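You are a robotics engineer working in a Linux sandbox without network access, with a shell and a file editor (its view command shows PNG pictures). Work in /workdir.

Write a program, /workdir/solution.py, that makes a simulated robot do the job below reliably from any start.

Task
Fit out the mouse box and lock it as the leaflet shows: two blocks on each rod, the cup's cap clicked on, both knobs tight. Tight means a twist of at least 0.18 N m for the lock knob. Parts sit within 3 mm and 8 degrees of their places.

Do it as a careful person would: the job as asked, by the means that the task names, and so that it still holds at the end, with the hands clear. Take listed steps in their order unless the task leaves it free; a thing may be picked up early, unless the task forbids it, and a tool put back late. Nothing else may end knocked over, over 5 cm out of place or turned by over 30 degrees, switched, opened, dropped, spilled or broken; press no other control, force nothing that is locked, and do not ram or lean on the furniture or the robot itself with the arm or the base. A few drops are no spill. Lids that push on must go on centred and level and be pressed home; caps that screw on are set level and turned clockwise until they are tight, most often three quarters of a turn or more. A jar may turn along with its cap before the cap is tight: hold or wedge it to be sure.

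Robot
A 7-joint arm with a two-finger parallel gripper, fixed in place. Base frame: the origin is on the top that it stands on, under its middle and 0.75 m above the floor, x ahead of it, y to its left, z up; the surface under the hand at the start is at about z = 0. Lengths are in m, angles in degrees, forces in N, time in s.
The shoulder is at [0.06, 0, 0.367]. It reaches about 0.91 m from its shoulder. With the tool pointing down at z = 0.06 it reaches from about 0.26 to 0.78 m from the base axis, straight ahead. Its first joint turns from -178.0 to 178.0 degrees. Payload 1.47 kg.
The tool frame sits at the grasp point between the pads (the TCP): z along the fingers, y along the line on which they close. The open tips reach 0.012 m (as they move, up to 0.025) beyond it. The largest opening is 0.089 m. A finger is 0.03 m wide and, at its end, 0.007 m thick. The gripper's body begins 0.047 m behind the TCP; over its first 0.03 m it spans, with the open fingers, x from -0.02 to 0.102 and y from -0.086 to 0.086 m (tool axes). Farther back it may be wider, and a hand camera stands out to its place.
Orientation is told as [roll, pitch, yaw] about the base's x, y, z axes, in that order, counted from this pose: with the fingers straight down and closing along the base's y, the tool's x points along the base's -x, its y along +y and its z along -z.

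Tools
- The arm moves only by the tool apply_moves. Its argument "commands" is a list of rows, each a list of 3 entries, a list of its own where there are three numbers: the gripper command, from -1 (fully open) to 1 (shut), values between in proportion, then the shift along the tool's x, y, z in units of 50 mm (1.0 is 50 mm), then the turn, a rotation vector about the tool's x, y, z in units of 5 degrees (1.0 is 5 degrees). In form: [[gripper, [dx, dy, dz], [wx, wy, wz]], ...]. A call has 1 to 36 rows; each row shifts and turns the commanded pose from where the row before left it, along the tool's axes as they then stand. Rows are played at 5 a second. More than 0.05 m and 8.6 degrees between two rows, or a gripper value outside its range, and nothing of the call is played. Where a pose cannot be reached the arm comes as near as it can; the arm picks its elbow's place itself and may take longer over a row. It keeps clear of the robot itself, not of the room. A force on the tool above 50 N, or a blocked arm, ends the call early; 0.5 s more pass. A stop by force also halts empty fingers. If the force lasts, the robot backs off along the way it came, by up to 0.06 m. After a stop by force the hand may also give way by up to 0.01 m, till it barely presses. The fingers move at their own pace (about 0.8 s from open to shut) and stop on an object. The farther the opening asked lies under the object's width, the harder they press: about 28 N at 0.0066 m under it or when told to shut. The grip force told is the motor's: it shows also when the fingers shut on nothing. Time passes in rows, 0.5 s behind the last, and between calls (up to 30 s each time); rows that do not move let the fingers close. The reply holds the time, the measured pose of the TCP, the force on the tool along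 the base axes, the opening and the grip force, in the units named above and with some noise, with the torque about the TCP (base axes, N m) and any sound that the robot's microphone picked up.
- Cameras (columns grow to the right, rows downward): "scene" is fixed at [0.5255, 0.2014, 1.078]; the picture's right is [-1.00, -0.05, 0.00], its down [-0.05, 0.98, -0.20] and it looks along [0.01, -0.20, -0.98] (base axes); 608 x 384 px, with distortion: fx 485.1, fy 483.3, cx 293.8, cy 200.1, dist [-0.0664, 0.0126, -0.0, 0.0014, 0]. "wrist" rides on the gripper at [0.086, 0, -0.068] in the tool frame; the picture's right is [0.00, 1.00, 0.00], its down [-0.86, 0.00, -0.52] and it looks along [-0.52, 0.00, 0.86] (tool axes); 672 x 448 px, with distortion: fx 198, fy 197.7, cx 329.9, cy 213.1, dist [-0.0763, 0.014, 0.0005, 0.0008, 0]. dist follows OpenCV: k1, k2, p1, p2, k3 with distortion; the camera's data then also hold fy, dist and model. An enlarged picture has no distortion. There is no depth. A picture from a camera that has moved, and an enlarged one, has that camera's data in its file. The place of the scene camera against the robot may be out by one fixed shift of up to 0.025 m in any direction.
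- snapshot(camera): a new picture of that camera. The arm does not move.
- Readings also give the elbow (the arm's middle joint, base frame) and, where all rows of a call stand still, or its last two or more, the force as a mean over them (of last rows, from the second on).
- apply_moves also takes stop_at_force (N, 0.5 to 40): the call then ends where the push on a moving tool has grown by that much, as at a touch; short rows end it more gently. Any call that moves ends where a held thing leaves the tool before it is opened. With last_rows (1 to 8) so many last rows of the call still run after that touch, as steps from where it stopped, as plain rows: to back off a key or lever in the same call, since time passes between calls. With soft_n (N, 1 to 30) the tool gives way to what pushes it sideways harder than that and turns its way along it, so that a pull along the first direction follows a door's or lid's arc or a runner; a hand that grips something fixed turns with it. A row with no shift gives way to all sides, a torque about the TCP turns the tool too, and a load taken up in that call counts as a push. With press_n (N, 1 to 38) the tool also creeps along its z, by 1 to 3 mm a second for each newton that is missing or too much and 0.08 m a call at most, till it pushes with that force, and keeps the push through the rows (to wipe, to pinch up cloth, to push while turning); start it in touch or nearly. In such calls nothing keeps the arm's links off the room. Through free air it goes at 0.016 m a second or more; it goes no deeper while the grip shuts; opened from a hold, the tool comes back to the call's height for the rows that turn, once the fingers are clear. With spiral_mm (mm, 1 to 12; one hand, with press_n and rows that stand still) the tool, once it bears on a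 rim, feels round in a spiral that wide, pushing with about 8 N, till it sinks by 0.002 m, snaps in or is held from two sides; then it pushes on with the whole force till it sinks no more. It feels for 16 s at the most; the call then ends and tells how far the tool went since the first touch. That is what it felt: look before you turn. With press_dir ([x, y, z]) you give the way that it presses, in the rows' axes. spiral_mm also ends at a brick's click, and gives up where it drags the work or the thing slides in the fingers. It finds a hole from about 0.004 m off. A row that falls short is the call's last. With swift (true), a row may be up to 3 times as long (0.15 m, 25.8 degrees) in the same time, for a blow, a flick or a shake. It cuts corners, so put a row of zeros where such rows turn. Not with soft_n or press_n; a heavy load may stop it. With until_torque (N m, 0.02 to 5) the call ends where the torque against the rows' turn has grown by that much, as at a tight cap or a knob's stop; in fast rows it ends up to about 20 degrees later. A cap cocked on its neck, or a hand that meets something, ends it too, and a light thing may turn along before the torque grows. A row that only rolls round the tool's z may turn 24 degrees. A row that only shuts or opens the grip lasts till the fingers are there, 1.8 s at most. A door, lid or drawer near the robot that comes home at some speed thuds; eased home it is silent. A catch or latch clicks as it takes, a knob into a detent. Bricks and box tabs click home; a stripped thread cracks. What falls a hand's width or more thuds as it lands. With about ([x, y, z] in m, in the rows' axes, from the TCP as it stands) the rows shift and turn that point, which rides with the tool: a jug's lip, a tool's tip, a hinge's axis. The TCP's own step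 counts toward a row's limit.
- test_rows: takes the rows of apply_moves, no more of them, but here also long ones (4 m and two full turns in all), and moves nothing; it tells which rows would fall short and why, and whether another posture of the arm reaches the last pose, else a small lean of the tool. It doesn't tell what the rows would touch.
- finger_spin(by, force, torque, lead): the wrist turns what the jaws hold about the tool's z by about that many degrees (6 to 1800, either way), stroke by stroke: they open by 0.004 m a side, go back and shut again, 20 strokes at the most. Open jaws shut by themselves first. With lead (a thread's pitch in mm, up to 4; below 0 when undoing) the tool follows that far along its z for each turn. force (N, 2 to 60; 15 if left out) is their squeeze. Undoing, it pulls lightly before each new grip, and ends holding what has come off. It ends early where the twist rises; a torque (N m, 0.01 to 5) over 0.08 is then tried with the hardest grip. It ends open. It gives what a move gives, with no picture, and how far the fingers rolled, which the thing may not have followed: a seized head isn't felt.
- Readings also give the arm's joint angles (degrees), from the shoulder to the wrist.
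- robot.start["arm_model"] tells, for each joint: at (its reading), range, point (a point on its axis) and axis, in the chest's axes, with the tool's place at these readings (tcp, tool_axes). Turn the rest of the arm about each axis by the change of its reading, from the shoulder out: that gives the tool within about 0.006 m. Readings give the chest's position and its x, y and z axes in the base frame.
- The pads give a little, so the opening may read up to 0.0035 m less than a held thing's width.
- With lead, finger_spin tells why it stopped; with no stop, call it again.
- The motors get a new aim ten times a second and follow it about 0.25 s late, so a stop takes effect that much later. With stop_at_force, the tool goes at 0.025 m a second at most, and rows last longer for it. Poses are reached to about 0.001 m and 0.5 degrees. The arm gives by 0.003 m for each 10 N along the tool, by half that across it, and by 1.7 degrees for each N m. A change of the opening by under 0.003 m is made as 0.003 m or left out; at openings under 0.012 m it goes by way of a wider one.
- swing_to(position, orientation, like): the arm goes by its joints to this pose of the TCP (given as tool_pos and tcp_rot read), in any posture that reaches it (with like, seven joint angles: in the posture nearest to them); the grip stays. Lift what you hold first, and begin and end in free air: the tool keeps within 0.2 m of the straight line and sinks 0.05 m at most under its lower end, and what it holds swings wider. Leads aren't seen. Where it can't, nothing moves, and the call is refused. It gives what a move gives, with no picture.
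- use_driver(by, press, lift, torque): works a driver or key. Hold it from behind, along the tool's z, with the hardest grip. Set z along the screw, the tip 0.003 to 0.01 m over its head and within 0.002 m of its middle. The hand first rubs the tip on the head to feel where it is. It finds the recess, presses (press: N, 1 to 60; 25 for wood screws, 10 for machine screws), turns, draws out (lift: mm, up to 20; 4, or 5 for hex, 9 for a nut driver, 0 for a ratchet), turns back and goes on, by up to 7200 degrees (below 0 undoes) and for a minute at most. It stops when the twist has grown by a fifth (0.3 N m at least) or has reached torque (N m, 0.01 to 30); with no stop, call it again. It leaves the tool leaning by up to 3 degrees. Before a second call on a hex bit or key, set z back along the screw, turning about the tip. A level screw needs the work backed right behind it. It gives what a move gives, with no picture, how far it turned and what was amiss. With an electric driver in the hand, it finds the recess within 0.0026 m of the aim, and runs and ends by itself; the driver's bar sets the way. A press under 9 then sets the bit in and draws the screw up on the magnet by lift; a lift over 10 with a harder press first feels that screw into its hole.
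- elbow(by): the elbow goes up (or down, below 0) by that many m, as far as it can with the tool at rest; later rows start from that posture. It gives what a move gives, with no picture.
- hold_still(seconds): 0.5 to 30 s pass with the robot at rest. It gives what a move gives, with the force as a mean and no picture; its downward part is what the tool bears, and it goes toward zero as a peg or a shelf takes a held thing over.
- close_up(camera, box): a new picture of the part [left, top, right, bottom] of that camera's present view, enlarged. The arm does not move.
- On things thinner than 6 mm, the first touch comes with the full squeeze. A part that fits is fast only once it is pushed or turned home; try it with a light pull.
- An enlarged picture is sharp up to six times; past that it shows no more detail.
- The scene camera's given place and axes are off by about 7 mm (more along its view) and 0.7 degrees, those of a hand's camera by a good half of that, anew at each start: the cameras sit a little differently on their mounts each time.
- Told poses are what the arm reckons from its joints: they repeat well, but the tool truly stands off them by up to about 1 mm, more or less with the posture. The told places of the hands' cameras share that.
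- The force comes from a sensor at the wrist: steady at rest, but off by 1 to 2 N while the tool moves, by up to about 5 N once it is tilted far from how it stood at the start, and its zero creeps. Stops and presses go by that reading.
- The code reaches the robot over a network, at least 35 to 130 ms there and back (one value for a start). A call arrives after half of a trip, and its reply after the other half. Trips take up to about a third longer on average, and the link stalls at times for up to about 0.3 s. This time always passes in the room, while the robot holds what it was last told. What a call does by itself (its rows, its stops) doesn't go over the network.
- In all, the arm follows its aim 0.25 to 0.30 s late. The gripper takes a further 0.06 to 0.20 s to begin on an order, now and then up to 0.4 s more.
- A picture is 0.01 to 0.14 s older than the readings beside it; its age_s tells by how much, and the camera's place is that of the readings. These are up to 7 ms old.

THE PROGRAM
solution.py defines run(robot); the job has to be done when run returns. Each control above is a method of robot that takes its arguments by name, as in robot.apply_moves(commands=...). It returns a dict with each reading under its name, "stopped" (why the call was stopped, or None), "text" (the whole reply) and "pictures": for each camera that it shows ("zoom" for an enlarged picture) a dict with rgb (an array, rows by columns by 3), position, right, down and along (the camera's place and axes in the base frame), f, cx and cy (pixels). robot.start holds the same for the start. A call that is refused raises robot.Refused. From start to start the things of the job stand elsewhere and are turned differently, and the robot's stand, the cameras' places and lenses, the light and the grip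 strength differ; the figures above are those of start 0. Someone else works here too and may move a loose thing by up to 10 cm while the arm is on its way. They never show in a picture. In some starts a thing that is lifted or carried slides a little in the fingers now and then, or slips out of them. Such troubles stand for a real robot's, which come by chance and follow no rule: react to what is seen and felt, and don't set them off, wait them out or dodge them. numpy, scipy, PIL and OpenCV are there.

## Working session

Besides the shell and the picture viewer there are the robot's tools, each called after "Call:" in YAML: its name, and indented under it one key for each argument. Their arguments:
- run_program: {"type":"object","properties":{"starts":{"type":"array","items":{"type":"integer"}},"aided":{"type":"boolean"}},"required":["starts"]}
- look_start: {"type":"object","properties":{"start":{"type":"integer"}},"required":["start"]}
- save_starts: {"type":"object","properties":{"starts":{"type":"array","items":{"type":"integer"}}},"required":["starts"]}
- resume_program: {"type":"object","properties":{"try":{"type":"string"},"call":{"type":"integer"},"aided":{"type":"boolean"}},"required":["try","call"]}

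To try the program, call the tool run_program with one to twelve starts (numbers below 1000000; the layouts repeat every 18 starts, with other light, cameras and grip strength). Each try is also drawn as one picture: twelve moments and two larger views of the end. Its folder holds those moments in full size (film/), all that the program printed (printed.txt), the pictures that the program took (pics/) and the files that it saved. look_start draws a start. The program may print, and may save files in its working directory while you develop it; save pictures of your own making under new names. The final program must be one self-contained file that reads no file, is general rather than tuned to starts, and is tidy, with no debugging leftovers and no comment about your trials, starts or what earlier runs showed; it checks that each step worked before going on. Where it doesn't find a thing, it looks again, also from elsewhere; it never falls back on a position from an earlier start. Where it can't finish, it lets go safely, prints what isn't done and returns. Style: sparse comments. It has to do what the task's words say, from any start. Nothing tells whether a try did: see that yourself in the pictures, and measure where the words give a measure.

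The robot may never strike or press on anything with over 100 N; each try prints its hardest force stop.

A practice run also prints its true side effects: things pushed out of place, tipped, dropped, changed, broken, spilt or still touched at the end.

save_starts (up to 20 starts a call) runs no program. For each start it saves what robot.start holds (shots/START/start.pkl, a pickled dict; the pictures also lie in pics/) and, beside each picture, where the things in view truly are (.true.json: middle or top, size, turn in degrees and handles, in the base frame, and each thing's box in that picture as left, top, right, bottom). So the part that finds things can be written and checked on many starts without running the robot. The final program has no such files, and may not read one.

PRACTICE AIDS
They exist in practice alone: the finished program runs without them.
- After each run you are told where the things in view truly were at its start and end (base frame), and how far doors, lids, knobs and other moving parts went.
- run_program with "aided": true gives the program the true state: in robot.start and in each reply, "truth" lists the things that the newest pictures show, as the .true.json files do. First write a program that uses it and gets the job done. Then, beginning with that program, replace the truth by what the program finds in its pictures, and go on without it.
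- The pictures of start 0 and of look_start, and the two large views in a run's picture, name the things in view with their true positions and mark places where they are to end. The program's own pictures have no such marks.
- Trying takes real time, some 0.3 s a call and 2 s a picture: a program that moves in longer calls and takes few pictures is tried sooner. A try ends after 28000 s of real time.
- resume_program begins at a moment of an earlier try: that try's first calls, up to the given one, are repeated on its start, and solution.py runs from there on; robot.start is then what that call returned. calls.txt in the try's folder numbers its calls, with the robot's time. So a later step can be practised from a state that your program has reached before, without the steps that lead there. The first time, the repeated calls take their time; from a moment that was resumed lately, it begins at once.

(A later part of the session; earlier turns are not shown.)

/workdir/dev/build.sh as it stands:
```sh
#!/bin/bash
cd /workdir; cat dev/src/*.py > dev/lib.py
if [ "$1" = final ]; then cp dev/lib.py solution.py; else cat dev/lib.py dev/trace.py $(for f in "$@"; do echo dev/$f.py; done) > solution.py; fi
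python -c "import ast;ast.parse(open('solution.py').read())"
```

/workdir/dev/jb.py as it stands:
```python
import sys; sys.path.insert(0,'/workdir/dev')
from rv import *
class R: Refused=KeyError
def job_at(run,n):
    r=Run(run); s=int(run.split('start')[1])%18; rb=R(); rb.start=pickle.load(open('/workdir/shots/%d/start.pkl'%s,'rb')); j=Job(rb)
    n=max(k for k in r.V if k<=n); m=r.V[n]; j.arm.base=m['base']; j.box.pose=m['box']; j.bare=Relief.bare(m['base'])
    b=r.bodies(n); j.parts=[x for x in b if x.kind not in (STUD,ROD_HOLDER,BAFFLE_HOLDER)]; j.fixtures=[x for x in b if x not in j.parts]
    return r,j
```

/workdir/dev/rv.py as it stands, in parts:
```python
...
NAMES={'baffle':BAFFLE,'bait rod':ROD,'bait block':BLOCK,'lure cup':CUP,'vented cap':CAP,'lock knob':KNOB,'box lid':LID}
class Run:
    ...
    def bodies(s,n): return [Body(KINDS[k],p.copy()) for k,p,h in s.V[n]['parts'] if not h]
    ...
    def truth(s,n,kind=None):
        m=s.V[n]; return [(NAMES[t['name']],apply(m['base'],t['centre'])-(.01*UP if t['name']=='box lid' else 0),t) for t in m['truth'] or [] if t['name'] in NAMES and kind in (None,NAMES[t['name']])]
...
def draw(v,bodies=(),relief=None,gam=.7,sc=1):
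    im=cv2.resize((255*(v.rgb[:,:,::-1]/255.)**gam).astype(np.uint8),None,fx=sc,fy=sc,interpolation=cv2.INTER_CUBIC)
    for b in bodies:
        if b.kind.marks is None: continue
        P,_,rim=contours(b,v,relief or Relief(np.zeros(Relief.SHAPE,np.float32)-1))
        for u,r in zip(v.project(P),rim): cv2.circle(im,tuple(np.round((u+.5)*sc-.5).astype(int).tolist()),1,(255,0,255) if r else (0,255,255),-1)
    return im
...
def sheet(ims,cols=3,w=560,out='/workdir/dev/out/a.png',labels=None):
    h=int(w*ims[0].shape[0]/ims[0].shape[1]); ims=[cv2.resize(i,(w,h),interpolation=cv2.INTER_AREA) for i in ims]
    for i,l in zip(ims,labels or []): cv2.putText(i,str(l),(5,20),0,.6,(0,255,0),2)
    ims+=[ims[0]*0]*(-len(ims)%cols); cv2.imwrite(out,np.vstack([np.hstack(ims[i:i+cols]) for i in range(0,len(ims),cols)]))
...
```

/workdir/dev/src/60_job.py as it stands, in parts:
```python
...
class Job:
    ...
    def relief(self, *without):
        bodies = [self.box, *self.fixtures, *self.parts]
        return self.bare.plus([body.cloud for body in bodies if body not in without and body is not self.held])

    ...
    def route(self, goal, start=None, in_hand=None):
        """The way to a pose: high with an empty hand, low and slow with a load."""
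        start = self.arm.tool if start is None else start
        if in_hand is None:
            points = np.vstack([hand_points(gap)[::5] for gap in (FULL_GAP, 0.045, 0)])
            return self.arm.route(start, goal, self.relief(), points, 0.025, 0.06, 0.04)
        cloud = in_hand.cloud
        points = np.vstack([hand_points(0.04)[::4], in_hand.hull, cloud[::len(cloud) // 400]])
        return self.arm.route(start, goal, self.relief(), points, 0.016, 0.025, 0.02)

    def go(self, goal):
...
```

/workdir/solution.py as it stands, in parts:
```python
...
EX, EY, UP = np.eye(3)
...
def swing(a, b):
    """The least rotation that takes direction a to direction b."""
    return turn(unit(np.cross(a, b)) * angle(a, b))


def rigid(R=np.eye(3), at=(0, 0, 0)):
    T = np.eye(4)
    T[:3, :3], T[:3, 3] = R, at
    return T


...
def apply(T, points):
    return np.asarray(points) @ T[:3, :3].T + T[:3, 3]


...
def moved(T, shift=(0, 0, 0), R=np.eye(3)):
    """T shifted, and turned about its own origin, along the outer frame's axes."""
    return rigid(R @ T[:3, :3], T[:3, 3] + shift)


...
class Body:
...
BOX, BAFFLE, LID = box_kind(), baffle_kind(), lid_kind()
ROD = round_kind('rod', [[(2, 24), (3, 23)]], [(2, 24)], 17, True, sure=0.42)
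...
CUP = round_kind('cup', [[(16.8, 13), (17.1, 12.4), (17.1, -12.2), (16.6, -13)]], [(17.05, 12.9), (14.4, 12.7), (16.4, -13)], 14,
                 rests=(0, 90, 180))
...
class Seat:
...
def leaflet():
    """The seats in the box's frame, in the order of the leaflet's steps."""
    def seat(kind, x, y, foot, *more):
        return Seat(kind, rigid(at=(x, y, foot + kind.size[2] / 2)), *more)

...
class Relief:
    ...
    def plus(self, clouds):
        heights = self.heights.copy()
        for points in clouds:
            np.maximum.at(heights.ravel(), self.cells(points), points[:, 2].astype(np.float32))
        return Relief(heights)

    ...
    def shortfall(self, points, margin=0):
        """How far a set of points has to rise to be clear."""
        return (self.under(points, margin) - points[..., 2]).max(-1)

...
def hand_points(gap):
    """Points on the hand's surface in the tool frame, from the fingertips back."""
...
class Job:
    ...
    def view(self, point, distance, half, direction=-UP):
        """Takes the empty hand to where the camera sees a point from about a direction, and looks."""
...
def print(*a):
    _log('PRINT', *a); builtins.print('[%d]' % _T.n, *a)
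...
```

```bash
cd /workdir; sed -n 140,312p dev/src/20_models.py; cat dev/trace.py | head -120
```

```text
    pinches = tuple(Pinch(turn(heading * UP), 2 * long, (short, z, top), 0.012, range(-50, 51, 5), z + 3 * MM)
                    for heading, long, short in ((90, hx, hy), (270, hx, hy), (0, hy, hx), (180, hy, hx)))
    return Kind('lid', 2 * half, cloud, (grid(*zip(-half, half)),), marks, sketch, core, 'yellow', pinches, sure=0.72, rests=(0,))


def box_kind():
    clouds = [slab(-0.135, 0.135, -0.075, 0.075, 0.028), slab(-0.11, 0.11, -0.07, 0.07, FLOOR)]
    marks = [rectangle(-0.1097, 0.1097, -0.0698, 0.0698, RIM, 4 * MM), rectangle(-0.1072, 0.1072, -0.0673, 0.0673, RIM, 6 * MM),
             circle(0, RING_Y, RING_TOP, 0.0201, 40)]
    clouds += [circle(0, RING_Y, RING_TOP, r * MM, 200)[:, :3] for r in (18.3, 19, 19.8)]
    for s in (1, -1):
        blocks = [(0.1075, 0.11, -0.07, 0.07), (0, 0.11, 0.0675, 0.07), (0, 0.11, -0.07, -0.0675), (0.11, 0.13, -0.01, 0.01),
                  (0.019, 0.0285, 0.007, 0.0176), (0.101, 0.108, 0.007, 0.0176)]
        clouds += [slab(*block, RIM) * [s, 1, 1] for block in blocks]
        clouds += [disc(s * SOCKET_X, SOCKET_Y, SOCKET_TOP, 0.008)]
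        marks += [circle(s * SOCKET_X, SOCKET_Y, SOCKET_TOP, r, 24) for r in (0.008, 0.0049)]
        marks += [circle(s * STUD_X, 0, STUD_TOP, 0.002, 12), rectangle(s * 0.019, s * 0.022, 0.007, 0.0176, 0.0805, 2 * MM)]
    return Kind('box', np.array([0.27, 0.15, STUD_TOP]), np.vstack(clouds), marks=np.vstack(marks))


BOX, BAFFLE, LID = box_kind(), baffle_kind(), lid_kind()
ROD = round_kind('rod', [[(2, 24), (3, 23)]], [(2, 24)], 17, True, sure=0.42)
BLOCK = round_kind('block', [[(13.5, 8), (14.07, 7.5)]], [(14.05, 7.8), (3.75, 6.7)], 12, True, colour='teal')
CUP = round_kind('cup', [[(16.8, 13), (17.1, 12.4), (17.1, -12.2), (16.6, -13)]], [(17.05, 12.9), (14.4, 12.7), (16.4, -13)], 14,
                 rests=(0, 90, 180))
CAP = round_kind('cap', [[(19.2, 5), (19.95, 4.2), (19.95, -4.6), (19.5, -5)]], [(18.9, 5), (17.4, -4.6)], 7,
                 colour='red', rests=(0, 90, 180))
KNOB = round_kind('knob', [[(13.55, 8.5), (14, 8), (14, -3), (13.55, -3.5)], [(8, -3.5), (8, -8.5)]],
                  [(14, 8.5), (3.25, 8.5), (7.8, -8.5), (3.25, -7.5)], 10, colour='yellow', rests=(0, 90, 180))
STUD = round_kind('stud', [[(2, 8), (3, 7), (3, -8)]], [(2, 8)])
ROD_HOLDER = round_kind('rod holder', [[(8, 7.5), (8.5, 7), (8.5, -7.5)]], [(8.3, 7.3), (4.6, 7.5)])
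ROD_HOLDER.sketch = np.vstack([ROD_HOLDER.sketch, ROD.sketch[ROD.sketch[:, 2] > -8 * MM] + np.eye(7)[2] * 16.5 * MM])
BAFFLE_HOLDER = Kind('baffle holder', np.array([0.06, 0.017, 0.014]), slab(-0.03, 0.03, -0.0085, 0.0085, 0.007),
                     (grid([-0.03, 0.03], [-0.0085, 0.0085], [-0.007, 0.007]),))
LOOKALIKES = {CUP: rigid(turn(180 * EX)), CAP: rigid(turn(180 * EX)), KNOB: rigid(turn(180 * EX), 0.005 * UP),
              LID: rigid(turn(180 * UP), sum(LABEL[2:]) * EY)}
HOLDERS = {ROD: ROD_HOLDER, BAFFLE: BAFFLE_HOLDER}


@dataclass(eq=False)
class Seat:
    """A place for a part. It goes in over the last `entry` m, onto `guide`, and may stand `proud` till it is driven home."""
    kind: Kind
    pose: np.ndarray
    entry: float = 0.0
    guide: Kind = None
    proud: float = 0.0
    headings: tuple = (0,)  # the turns about the vertical that will do as well

    @property
    def at(self):
        return self.pose[:3, 3]

    def holds(self, body):
        near = apart(body.at, self.at) <= 3 * MM and -3 * MM < body.at[2] - self.at[2] < self.proud + 3 * MM
        return body.kind is self.kind and near and alike(self, body, np.inf, 7)


def leaflet():
    """The seats in the box's frame, in the order of the leaflet's steps."""
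    def seat(kind, x, y, foot, *more):
        return Seat(kind, rigid(at=(x, y, foot + kind.size[2] / 2)), *more)

    sides = (1, -1)
    return [*(seat(BAFFLE, s * SLOT_X, SLOT_Y, FLOOR, RIM - FLOOR) for s in sides),
            *(seat(ROD, s * SOCKET_X, SOCKET_Y, FLOOR, SOCKET_TOP - FLOOR) for s in sides),
            *(seat(BLOCK, s * SOCKET_X, SOCKET_Y, foot, FLOOR + ROD.size[2] - foot, ROD)
              for foot in (SOCKET_TOP, SOCKET_TOP + BLOCK.size[2]) for s in sides),
            seat(CUP, 0, RING_Y, FLOOR, RING_TOP - FLOOR), seat(CAP, 0, RING_Y, 0.0505, 0.007, CUP, 0.003),
            seat(LID, 0, 0, RIM, STUD_TOP - RIM),
            *(seat(KNOB, s * STUD_X, 0, RIM + LID.size[2], 0.012, STUD, 0.006) for s in sides)]


def on_board(points, margin=0.0):
    return (abs(points[..., 0]) < BOARD[1] + margin) & (points[..., 1] > BOARD[2] - margin) & (points[..., 1] < BOARD[3] + margin)


class Relief:
    """A height map of the bench and what stands on it."""
    LOW, SHAPE = np.array([-0.7, -0.45]), (1250, 900)

    def __init__(self, heights):
        self.heights = heights
        self.widened = {0: heights}

    @classmethod
    def level(cls, height):
        return cls(np.full(cls.SHAPE, height, np.float32))

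    @classmethod
    def bare(cls, base):
        """Table and board, the robot's stand, and a bank for all that stands behind the board."""
        x, y = (np.float32(cells * MM + low) for cells, low in zip(np.ogrid[:cls.SHAPE[0], :cls.SHAPE[1]], cls.LOW))
        sx, sy = (a * x + b * y + c for a, b, _, c in inverse(base)[:2])
        heights = BOARD_TOP * ((x > BOARD[0]) & (x < BOARD[1]) & (y > BOARD[2]) & (y < BOARD[3]))
        heights = np.maximum(heights, np.clip((BOARD[2] - 0.011 - y) * 2, 0, 0.28))
        heights = np.maximum(heights, 0.1 * ((abs(sx) < 0.14) & (sy > -0.13) & (sy < 0.215)))
        return cls(heights.astype(np.float32))

    def cells(self, points):
        i = ((points[..., 0] - self.LOW[0]) / MM + 0.5).astype(int).clip(0, self.SHAPE[0] - 1)
        j = ((points[..., 1] - self.LOW[1]) / MM + 0.5).astype(int).clip(0, self.SHAPE[1] - 1)
        return i * self.SHAPE[1] + j

    def plus(self, clouds):
        heights = self.heights.copy()
        for points in clouds:
            np.maximum.at(heights.ravel(), self.cells(points), points[:, 2].astype(np.float32))
        return Relief(heights)

    def under(self, points, margin=0):
        """The greatest height within so many mm of each point."""
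        if margin not in self.widened:
            self.widened[margin] = cv2.dilate(self.heights, np.ones((2 * margin + 1,) * 2, np.uint8))
        return self.widened[margin].ravel()[self.cells(points)]

    def shortfall(self, points, margin=0):
        """How far a set of points has to rise to be clear."""
        return (self.under(points, margin) - points[..., 2]).max(-1)

    def hides(self, points, eye):
        rays = points[:, None] + unit(eye - points)[:, None] * np.arange(0.004, 0.12, 0.0015)[:, None]
        return self.shortfall(rays) > 1.2 * MM


# ---------------------------------------------------------------- the hand

FULL_GAP = 0.0889
FINGER = np.array([  # half width, inner and outer face from the pad, start and end behind the tip
    [16, 0, 7, 0, 38], [9, 0, 12.5, 8, 40], [15, 3, 17, 38, 65], [12, 17, 24, 44, 65], [12, 24, 31, 51, 70],
    [7, 31, 51, 56, 85]]) * MM
PALM = np.array([[(-28, -51, -90), (28, 51, -47)], [(-54, -48, -135), (38, 48, -78)], [(-48, -48, -300), (48, 48, -135)]]) * MM
CAMERA_HOUSING = np.array([(61, -18, -108), (112, 18, -58)]) * MM


def tip_reach(gap):
    """How far the fingertips stand beyond the tool frame; they swing on 55 mm links."""
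    return np.sqrt(0.055 ** 2 - (gap / 2 - 0.009) ** 2) - 0.030


def hand_cuboids(gap):
    tip, cuboids = tip_reach(gap), []
    for (x, y0, y1, h0, h1), side in itertools.product(FINGER, (1, -1)):
        y0, y1 = sorted([side * (gap / 2 + y0), side * (gap / 2 + y1)])
        cuboids.append([(-x, y0, tip - h1), (x, y1, tip - h0)])
    return np.concatenate([cuboids, PALM])


@functools.cache
def hand_points(gap):
    """Points on the hand's surface in the tool frame, from the fingertips back."""
    cuboids = [*hand_cuboids(gap), CAMERA_HOUSING]
    steps = [3.6] * 2 + [5] * (2 * len(FINGER) - 2) + [11, 18, 30, 12]
    points = np.vstack([skin(*cuboid, step * MM) for cuboid, step in zip(cuboids, steps)]
                       + [wires(*cuboid, 4.5 * MM) for cuboid in (*PALM[:2], CAMERA_HOUSING)])
    points = points[np.argsort(-points[:, 2], kind='stable')]
    # the corners of the fingertips are rounded
    centre = np.array([0.012, 0, tip_reach(gap) - 0.004])
    beyond = (abs(points) * [1, 0, 0] + points * [0, 0, 1] - centre)
    corner = (beyond[:, 0] > 0) & (beyond[:, 2] > 0)
    excess = beyond[corner] - unit(beyond[corner]) * np.minimum(np.linalg.norm(beyond[corner], axis=1), 0.004)[:, None]
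    points[corner] -= excess * np.c_[np.sign(points[corner, 0]), np.ones((corner.sum(), 2))]
    return points


def hand_hides(points, eye, gap):
    """Which points the hand hides from the eye; all in the tool frame."""
    cuboids = hand_cuboids(gap)[:-1]
    ray = points - eye + 1e-9
    t = (cuboids[:, :, None] - eye) / ray
    enter, leave = t.min(1).max(-1), t.max(1).min(-1)
    return ((enter < leave) & (enter < 0.98) & (leave > 0)).any(0)



# ======== development tracer (not part of the final program)
import resource, pickle, time, traceback, builtins
np.set_printoptions(precision=1, suppress=True, linewidth=200)
_NAMES = {'baffle': 'baffle', 'rod': 'bait rod', 'block': 'bait block', 'cup': 'lure cup', 'cap': 'vented cap', 'knob': 'lock knob', 'lid': 'box lid'}
class _T: n = 0; truth = None; job = None; views = []; f = None; depth = 0; t0 = 0; notes = []; drop = None; carries = 0; cap = 900
def _log(*a):
    builtins.print('%3d %4.0f' % (_T.n, time.process_time()), ' ' * _T.depth, *a, file=_T.f, flush=True)
def print(*a):
    _log('PRINT', *a); builtins.print('[%d]' % _T.n, *a)
class _Proxy:
    def __init__(s, r): s._r = r; s.start = r.start; s.Refused = r.Refused
    def __getattr__(s, n):
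        fn = getattr(s._r, n)
        def call(**k):
            if _T.n > _T.cap: raise RuntimeError('call cap')
            r = _inject(fn, n, k) if n == 'apply_moves' and _T.drop else fn(**k); _T.n += 1
            if n == 'close_up' and r.get('truth') is not None: t = r['truth']; _T.truth = t['things'] if isinstance(t, dict) else t
            if n == 'test_rows':
                if 'would fall short' in r: _log('test_rows', r['text'][:200].replace('\n', ' '))
            elif n != 'close_up':
                ex = [x for x in r['text'].split('\n') if x.split(':')[0] not in ('clock', 'tool_pos', 'tcp_rot', 'contact_force', 'torque', 'finger_gap', 'finger_force', 'joint angles', 'elbow', 'chest position', 'chest axes', "joints allow a turn about the tool's z of")]
                p = apply(_T.job.arm.base, r['tool_pos']) * 1e3
                _log('.', n[:5], len(k.get('commands', [])), {a: b for a, b in k.items() if a not in ('commands', 'press_dir')} or '', p, 'F', r['contact_force'], 'gap %.1f' % (r['finger_gap'] * 1e3), 'J', np.round(r['joint angles']).astype(int).tolist(), 'el %.2f' % r['elbow'][2], ex or '')
            return r
        return call
def _inject(fn, n, k): return fn(**k)
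def _err(b):
    if not _T.truth or b.kind.name not in _NAMES: return ''
    B = _T.job.arm.base; c = [(apply(B, t['centre']) - (0.010 * UP if b.kind is LID else 0), t) for t in _T.truth if t['name'] == _NAMES[b.kind.name]]
    if not c: return 'truth none'
    p, t = min(c, key=lambda c: np.linalg.norm(c[0] - b.at)); return 'err %s tilt %s' % ((b.at - p) * 1e3, t.get('tilt'))
def _b(b): return '%s %s tilt %.1f %s' % (b.kind.name, b.at * 1e3, b.tilt, _err(b))
def _wrap(cls, name, before=None, after=None):
    fn = getattr(cls, name)
    def w(s, *a, **k):
        if before: _log(name, before(s, *a, **k)); _T.depth += 1
        try: r = fn(s, *a, **k)
        finally: _T.depth -= bool(before)
        if after: _log(name, '->', after(s, r, *a, **k))
        return r
    setattr(cls, name, w)
def _look(s, v, *a, **k):
    j = _T.job
    _T.views.append(dict(n=_T.n, base=s.base.copy(), mount=s.mount.copy(), tool=v.tool, gap=v.gap, truth=_T.truth, box=j.box.pose, caller=[f.name for f in traceback.extract_stack()[-9:] if f.name not in ('w', '_look', '<lambda>')],
                         parts=[(b.kind.name, b.pose.copy(), b is j.held) for b in j.parts + j.fixtures], in_hand=j.in_hand.pose.copy() if j.in_hand else None))
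    pickle.dump(_T.views, open('views.pkl', 'wb')); return 'pic %d f %.0f' % (_T.n, v.f)
_wrap(Arm, 'look', None, _look)
_wrap(Job, 'survey_box', lambda s, r: r[:3, 3], lambda s, r, *a: '%s base %s yaw %.2f tilt %s mount %s %s' % (r, inverse(s.arm.base)[:3, 3] * 1e3, -turn_vector(s.arm.base[:3, :3])[2], turn_vector(s.box.pose[:3, :3]) * 10, s.arm.mount[:3, 3] * 1e3, turn_vector(s.arm.mount[:3, :3])))
_wrap(Job, 'track_box', None, lambda s, r, v: '%s %.2f q %.2f' % (s.box.at * 1e3, turn_vector(s.box.pose[:3, :3])[2], match(s.box, [v], s.relief())))
_wrap(Search, 'best', None, lambda s, r, R, at, up, c: '%s %s n=%d ' % (s.kind.name, 'standing' if up else 'fallen', len(at)) + '; '.join('%.2f %s t%.0f' % (q, (b.at * 1e3).round(), b.tilt) for q, b in r[:6]))
_wrap(Job, 'press', None, lambda s, r, b, seat, f: '%s proud %.1f' % (r, (b.at[2] - seat.at[2]) * 1e3))
_wrap(Job, 'verify', None, lambda s, r, b: r)
_wrap(Job, 'note', None, lambda s, r, b: _b(b))
_wrap(Job, 'refit', None, lambda s, r, b, *a: '%.2f %s' % (r, _b(b)))
_wrap(Job, 'look_in_hand', None, lambda s, r, v, j: '%s %.2f hand %s axis %s %s' % (r, match(s.held, [v], s.relief()), s.in_hand.at * 1e3, s.in_hand.pose[:3, 2] * 57.3, _b(s.held)))
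_wrap(Job, 'reachable', None, lambda s, p, *a: 'cost %.1f to %s w %.0f in hand %s lean %.0f open %.0f/%.0f' % (p.cost, p.seat.at * 1e3, p.grip.width * 1e3, inverse(p.grip.hand)[:3, 3] * 1e3, angle(p.pick.tool[:3, 2], -UP), p.pick.opening * 1e3, p.goal.stand(p.grip).opening * 1e3))
_wrap(Job, 'mouth', None, lambda s, r, *a: r * 1e3)
_wrap(Job, 'set_down', lambda s, seat, g, o, sp: g[:3, 3] * 1e3, lambda s, r, seat, g, o, sp: '%s off %s' % (r, (s.arm.tool[:3, 3] - g[:3, 3]) * 1e3))
_wrap(Job, 'drag', lambda s, b: _b(b), lambda s, r, b: b.at * 1e3)
for _n in ('fetch', 'confirm', 'click_on', 'tighten'): _wrap(Job, _n, lambda s, b, *a: _b(b))
_wrap(Job, 'deliver', lambda s, p: p.part.kind.name)
_wrap(Job, 'hunt', lambda s, l: (l.kind.name, l.near * 1e3), lambda s, r, l: _b(s.parts[-1]))
_wrap(Job, 'inspect', lambda s, k, p, r, top, h: (k.kind.name, p * 1e3, r), lambda s, r, *a: r[1] and '%.2f %s' % (r[0], _b(r[1])))
for _n in ('survey', 'check_inside', 'put_down'): _wrap(Job, _n, lambda s: '')
_init = Job.__init__
def _new(s, robot): _T.job = s; _init(s, robot)
Job.__init__ = _new
_run = run
def run(robot):
    _T.f = open('log.txt', 'w')
    try: _run(_Proxy(robot))
    except Exception: _log(traceback.format_exc()); builtins.print(traceback.format_exc()[-700:])
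    builtins.print('calls', _T.n, 'pics', len(_T.views), 'cpu %.0f' % time.process_time(), 'rss', resource.getrusage(resource.RUSAGE_SELF).ru_maxrss // 1024)
```

```bash
cd /workdir; dev/build.sh final; cp dev/solution_045.py solution.py; cat > dev/x9.py <<'E'
from jb import *
r,j=job_at('050_start97',193)
m=r.V[193]; m2=r.V[197]
print([ (b.kind.name,(b.at*1e3).round()) for b in j.parts+j.fixtures])
print('truth193',[(k.name,(p*1e3).round()) for k,p,t in r.truth(193)])
print('truth197',[(k.name,(p*1e3).round()) for k,p,t in r.truth(197)])
print([ (t['name'],(apply(m['base'],t['centre'])*1e3).round(1),t.get('yaw',t.get('turn'))) for t in m['truth'] if t['name'] not in NAMES])
print([ (t['name'],(apply(m['base'],t['centre'])*1e3).round(1),t.get('yaw',t.get('turn'))) for t in m2['truth'] if t['name'] not in NAMES])
print(m['tool'])
sheet([draw(r.view(n),r.bodies(n)) for n in (185,193,197,204,207,210)],3,labels=(185,193,197,204,207,210))
E
cd dev; python x9.py
```

```text
[('lid', array([255.,  35.,   7.])), ('baffle', array([ 62., 151.,  29.])), ('block', array([-168.,   53.,   13.])), ('block', array([-247.,  -11.,   13.])), ('block', array([-209.,  164.,   13.])), ('block', array([-86., 117.,  13.])), ('cap', array([-270.,  108.,   10.])), ('knob', array([-311.,   52.,   14.])), ('knob', array([-316.,    3.,   13.])), ('cup', array([-48., 192.,  18.])), ('rod', array([ 65., -30.,  55.])), ('stud', array([120.,   0.,  89.])), ('stud', array([-120.,   -1.,   89.])), ('baffle holder', array([ 62., 151.,  12.])), ('rod holder', array([-240.,  -75.,   12.])), ('rod holder', array([-185.,  -75.,   12.]))]
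truth193 [('baffle', array([ 61., 152.,  30.])), ('rod', array([-117.,  161.,    8.])), ('block', array([-169.,   54.,   13.])), ('block', array([-88., 118.,  13.])), ('baffle', array([-61., 150.,  29.])), ('rod', array([ 65., -28.,  55.])), ('block', array([-247.,   -8.,   13.])), ('block', array([-211.,  165.,   13.])), ('cup', array([-49., 193.,  18.])), ('lid', array([255.,  38.,   7.])), ('knob', array([-315.,    5.,   14.])), ('knob', array([-310.,   54.,   14.])), ('cap', array([-271.,  110.,   10.]))]
truth197 [('baffle', array([ 61., 136.,  29.])), ('rod', array([-235.,  -66.,   69.])), ('block', array([-167.,   36.,   13.])), ('block', array([-88., 102.,  13.])), ('baffle', array([-55., 137.,  30.])), ('rod', array([ 69., -41.,  55.])), ('block', array([-244.,  -28.,   13.])), ('block', array([-211.,  145.,   13.])), ('cup', array([-50., 178.,  18.])), ('lid', array([257.,  29.,   7.])), ('knob', array([-312.,  -17.,   14.])), ('knob', array([-308.,   32.,   14.])), ('cap', array([-270.,   89.,   10.]))]
[('mouse box kit board', array([-0.4, 47.2, 10.1]), 180.0), ('mouse box', array([-0.4,  2.2, 51.1]), 180.0), ('old toothbrush', array([-475.3,  -43.7,    8.1]), -176.0)]
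[('leaflet', array([-237.9, -239.3,  133.1]), -179.0), ('mouse box', array([  2.7, -11.8,  51.1]), -179.0), ('old toothbrush', array([-475.3,  -43.7,    8.1]), -176.0)]
[[ 0.36  0.88 -0.3  -0.1 ]
 [ 0.67 -0.47 -0.57  0.18]
 [-0.64  0.   -0.76  0.03]
 [ 0.    0.    0.    1.  ]]
```

View /workdir/runs/050_start97/film.png

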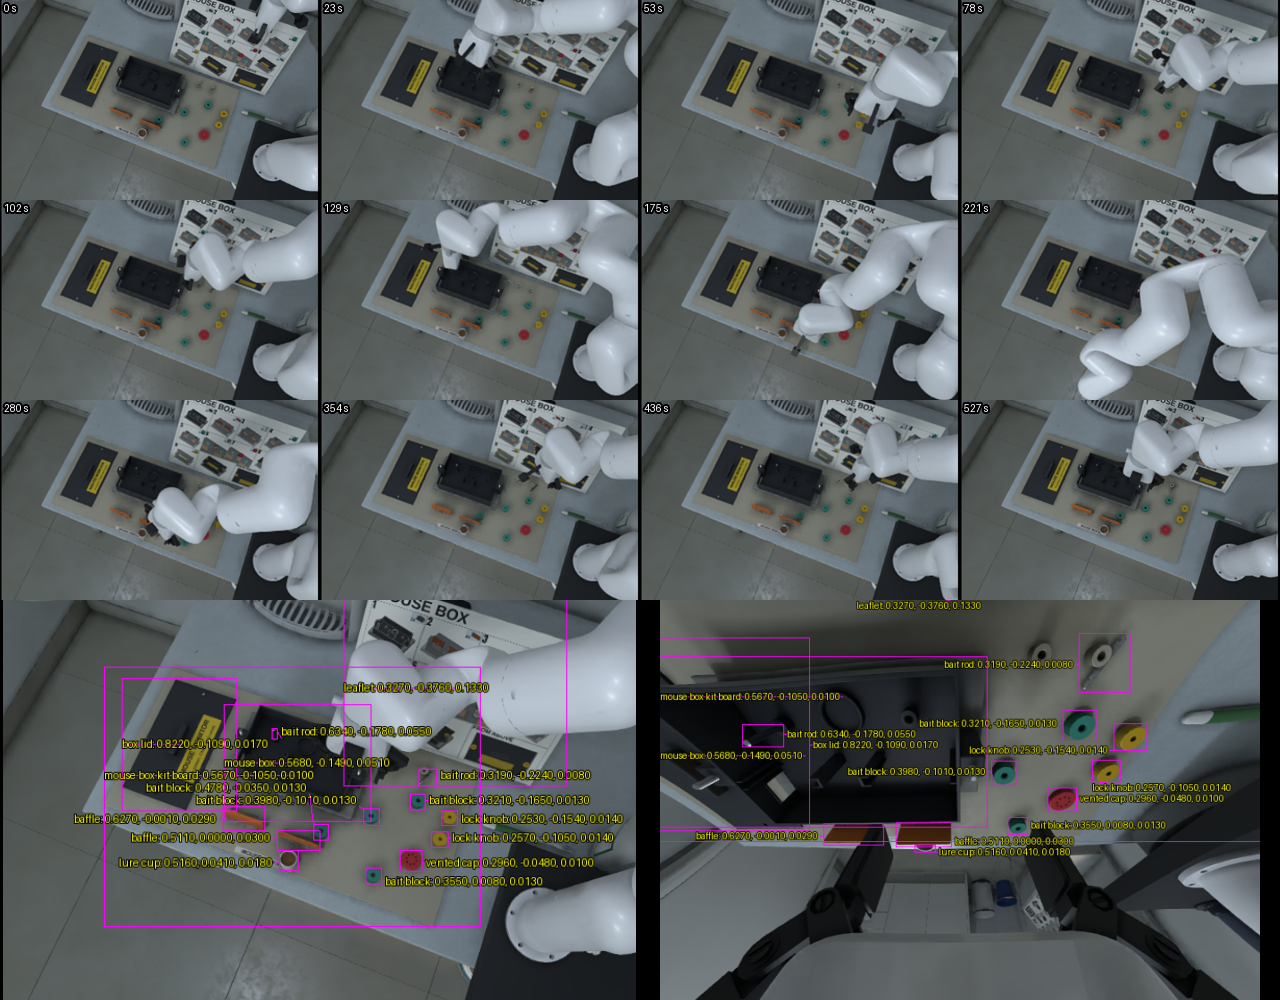

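```bash
cd /workdir; grep -n -i "baffle" runs/050_start97/log.txt | head -30 | cut -c1-260; echo; for d in runs/050_start*; do echo $d baffles $(grep -c "note -> baffle" $d/log.txt) cup $(grep -c "note -> cup" $d/log.txt) knobs $(grep -c "note -> knob" $d/log.txt); done
```

```text
46: 42   13   best -> baffle standing n=0 
47: 42   13   best -> baffle standing n=0 
48: 42   14   best -> baffle standing n=11190 0.46 [ 62. 151.  29.] t0; 0.24 [  7. 152.  29.] t0; 0.22 [ 78. 151.  29.] t0
49: 42   14   best -> baffle standing n=0 
50: 42   14   best -> baffle standing n=0 
51: 42   14   best -> baffle standing n=11460 0.46 [-61. 151.  29.] t0; 0.28 [-75. 151.  29.] t0; 0.23 [-35. 152.  29.] t0
52: 42   14   best -> baffle standing n=0 
53: 42   14   best -> baffle standing n=0 
56: 45   14   refit -> 0.49 baffle [-61.6 151.   29. ] tilt 0.1 err [ 1.  -1.1 -1.1] tilt 0
60: 48   14   refit -> 0.56 baffle [ 62.2 151.1  29.1] tilt 0.0 err [ 0.9 -1.2 -1. ] tilt 0
62: 48   14   note -> baffle [ 62.2 151.1  29.1] tilt 0.0 err [ 0.9 -1.2 -1. ] tilt 0

runs/050_start100 baffles 2 cup 1 knobs 2
runs/050_start101 baffles 2 cup 1 knobs 1
runs/050_start90 baffles 2 cup 1 knobs 2
runs/050_start91 baffles 2 cup 1 knobs 2
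runs/050_start92 baffles 2 cup 1 knobs 2
runs/050_start93 baffles 2 cup 1 knobs 2
runs/050_start94 baffles 2 cup 1 knobs 2
runs/050_start95 baffles 2 cup 1 knobs 2
runs/050_start96 baffles 2 cup 1 knobs 2
runs/050_start97 baffles 1 cup 1 knobs 2
runs/050_start98 baffles 2 cup 1 knobs 2
runs/050_start99 baffles 2 cup 1 knobs 2
```

```bash
cd /workdir; for d in runs/050_start93 runs/050_start101; do echo == $d; grep -E "PRINT|drag|hunt ->|reachable|INJECT" $d/log.txt | cut -c1-190; done
```

```text
== runs/050_start93
 58   20   reachable -> cost 0.0 to [ 65.  -29.9  55.1] w 6 in hand [ 0.   0.  30.7] lean 0 open 18/18
 61   21   reachable -> cost 0.0 to [ 65.  -29.9  55.1] w 6 in hand [ 0.   0.  30.7] lean 0 open 18/18
 68   21   INJECT rod 0.26
 69   21  PRINT the rod slipped out
 81   26  hunt -> rod [-108.  -105.1    8. ] tilt 90.0 err [-1.1 -0.2  1.4] tilt 90
 82   29   reachable -> cost 0.1 to [ 65.  -29.9  55.1] w 6 in hand [ 0.   0.  30.7] lean 0 open 18/18
 85   30   reachable -> cost 0.1 to [ 65.  -29.9  55.1] w 6 in hand [ 0.   0.  30.7] lean 0 open 18/18
108   36   reachable -> cost 16.6 to [  0. 180.   8.] w 6 in hand [-6.   0.  23.7] lean 10 open 18/18
111   39   reachable -> cost 16.5 to [  0. 180.   8.] w 6 in hand [-6.   0.  23.7] lean 10 open 18/18
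118   40  PRINT the rod was not between the fingers
148   51  hunt -> rod [-108.5 -105.8    8. ] tilt 90.0 err [-1.6 -1.   1.4] tilt 90
148   57   drag rod [-108.5 -105.8    8. ] tilt 90.0 err [-1.6 -1.   1.4] tilt 90
157   66   drag -> [-131.1 -114.     8. ]
157   66  PRINT the rod could not be gripped where it lay
169   71  hunt -> rod [-119.8 -108.9    8. ] tilt 90.0 err [-1.6 -1.2  1.4] tilt 90
170   77   reachable -> cost 16.8 to [  0. 180.   8.] w 6 in hand [ 8.   0.  22.7] lean 0 open 18/18
178   77  PRINT the rod was not between the fingers
== runs/050_start101
 60   21   reachable -> cost 0.0 to [ 65.  -30.2  54.8] w 6 in hand [ 0.   0.  30.7] lean 0 open 18/18
 63   21   reachable -> cost 0.0 to [ 65.  -30.2  54.8] w 6 in hand [ 0.   0.  30.7] lean 0 open 18/18
 70   21   INJECT rod 0.16
 71   21  PRINT the rod slipped out
 83   26  hunt -> rod [-129.5  -87.8    8.1] tilt 90.0 err [-0.9  1.4  1.2] tilt 90
 84   29   reachable -> cost 0.1 to [ 65.  -30.2  54.8] w 6 in hand [ 0.   0.  30.7] lean 0 open 18/18
 87   29   reachable -> cost 0.0 to [ 65.  -30.2  54.8] w 6 in hand [ 0.   0.  30.7] lean 0 open 18/18
108   36   reachable -> cost 15.4 to [-150.  180.    8.] w 6 in hand [26.   0.  22.7] lean 0 open 18/18
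111   38   reachable -> cost 15.4 to [-150.  180.    8.] w 6 in hand [26.   0.  22.7] lean 0 open 18/18
118   38  PRINT the rod was not between the fingers
130   42  hunt -> rod [-129.3  -80.1    8.1] tilt 90.0 err [0.1 1.3 1.2] tilt 90
131   48   reachable -> cost 15.4 to [-150.  180.    8.] w 6 in hand [26.   0.  22.7] lean 0 open 18/18
147   49  PRINT the rod was set down to be gripped anew
186   64  hunt -> rod [-150.3  180.6    8. ] tilt 90.0 err [-0.1  1.8  1.1] tilt 90
187   68   reachable -> cost 9.5 to [-64.6 -30.7  54.8] w 6 in hand [-4.   0.  36.5] lean 40 open 18/18
195   68   INJECT rod 0.26
196   68  PRINT the rod slipped out
254   89  hunt -> rod [-103.1  137.8    8. ] tilt 90.0 err [0.9 2.  1.1] tilt 90
254   94   drag rod [-103.1  137.8    8. ] tilt 90.0 err [0.9 2.  1.1] tilt 90
263  100   drag -> [-75.6 114.6   8. ]
263  100  PRINT the rod could not be gripped where it lay
311  117  hunt -> rod [-116.   135.7    8. ] tilt 90.0 err [-11.9   1.3   1.1] tilt 90
311  123   drag rod [-116.   135.7    8. ] tilt 90.0 err [-11.9   1.3   1.1] tilt 90
320  128   drag -> [-146.   187.6    8. ]
320  128  PRINT the rod could not be gripped where it lay
    plan = self.reachable(self.plan(part, seat))
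  File "solution.py", line 1804, in reachable
```

```bash
cd /workdir; python - <<'E'
import re
p='dev/src/60_job.py'; s=open(p).read()
a="""        return self.arm.route(start, goal, self.relief(), points, 0.016, 0.025, 0.02)
"""
b="""        tall = (BAFFLE, ROD, CUP)  # one that has not been found may stand anywhere
        unseen = sum(part.kind in tall for part in self.parts) < sum(seat.kind in tall for seat in leaflet())
        return self.arm.route(start, goal, self.relief(), points, 0.016, 0.06 if unseen else 0.025, 0.02)
"""
assert s.count(a)==1
open(p,'w').write(s.replace(a,b))
E
dev/build.sh final; cp solution.py dev/solution_051.py; rm -rf dev/src_051; cp -r dev/src dev/src_051
awk 'length>130' solution.py | wc -l; grep -nE "open\(|pickle|truth|/workdir" solution.py; python -m pyflakes solution.py 2>&1 | head; diff solution.py dev/solution_045.py | wc -l; sed -n 1,22p solution.py
cd dev; cat > x9.py <<'E'
from jb import *
r,j=job_at('050_start97',193)
m=r.V[193]
inh=Body(ROD,m['in_hand']); j.parts.append(Body(ROD,m['tool']@m['in_hand'])); j.held=j.parts[-1]
start=moved(m['tool'],0.016*UP)
goal=moved(rigid(swing((m['tool']@m['in_hand'])[:3,2],UP))@rigid(m['tool'][:3,:3]),np.array([-.065,-.03,.12]))
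for extra in (0,1):
    if extra: j.parts.append(Body(BAFFLE,rigid(at=(-.061,.151,.029))))
    rel=j.relief().plus([Body(BAFFLE,rigid(at=(-.061,.151,.029))).cloud])
    ps=j.route(goal,start,inh)
    print(extra,len(ps),[round(-1e3*float(rel.shortfall(apply(p,np.vstack([hand_points(.006),inh.hull]))))) for p in ps])
E
python x9.py
```

```text
0
python3.13: No module named pyflakes
49
"""Fits out the mouse box and locks it.

Poses are 4x4 matrices in the bench frame: its origin lies on the table under the box, x runs along
the box toward the lid, y toward the baffles' holders. Lengths are in m, angles in degrees.
"""
import contextlib
import functools
import itertools
from dataclasses import dataclass, replace

import cv2
import numpy as np
from scipy.optimize import least_squares
from scipy.spatial.transform import Rotation

MM = 0.001
EX, EY, UP = np.eye(3)
TOOL_DOWN = np.diag([-1.0, 1.0, -1.0])


class Trouble(Exception):
    """A step did not work; another look and another try may mend it."""
0 20 [36, 55, 18, 16, 37, 64, 78, 92, 70, 17, 45, 46, 50, 65, 67, 69, 49, 28, 10, -3]
1 21 [35, 54, 64, 26, 20, 36, 64, 78, 92, 70, 17, 45, 46, 50, 65, 67, 69, 49, 28, 10, -3]
```

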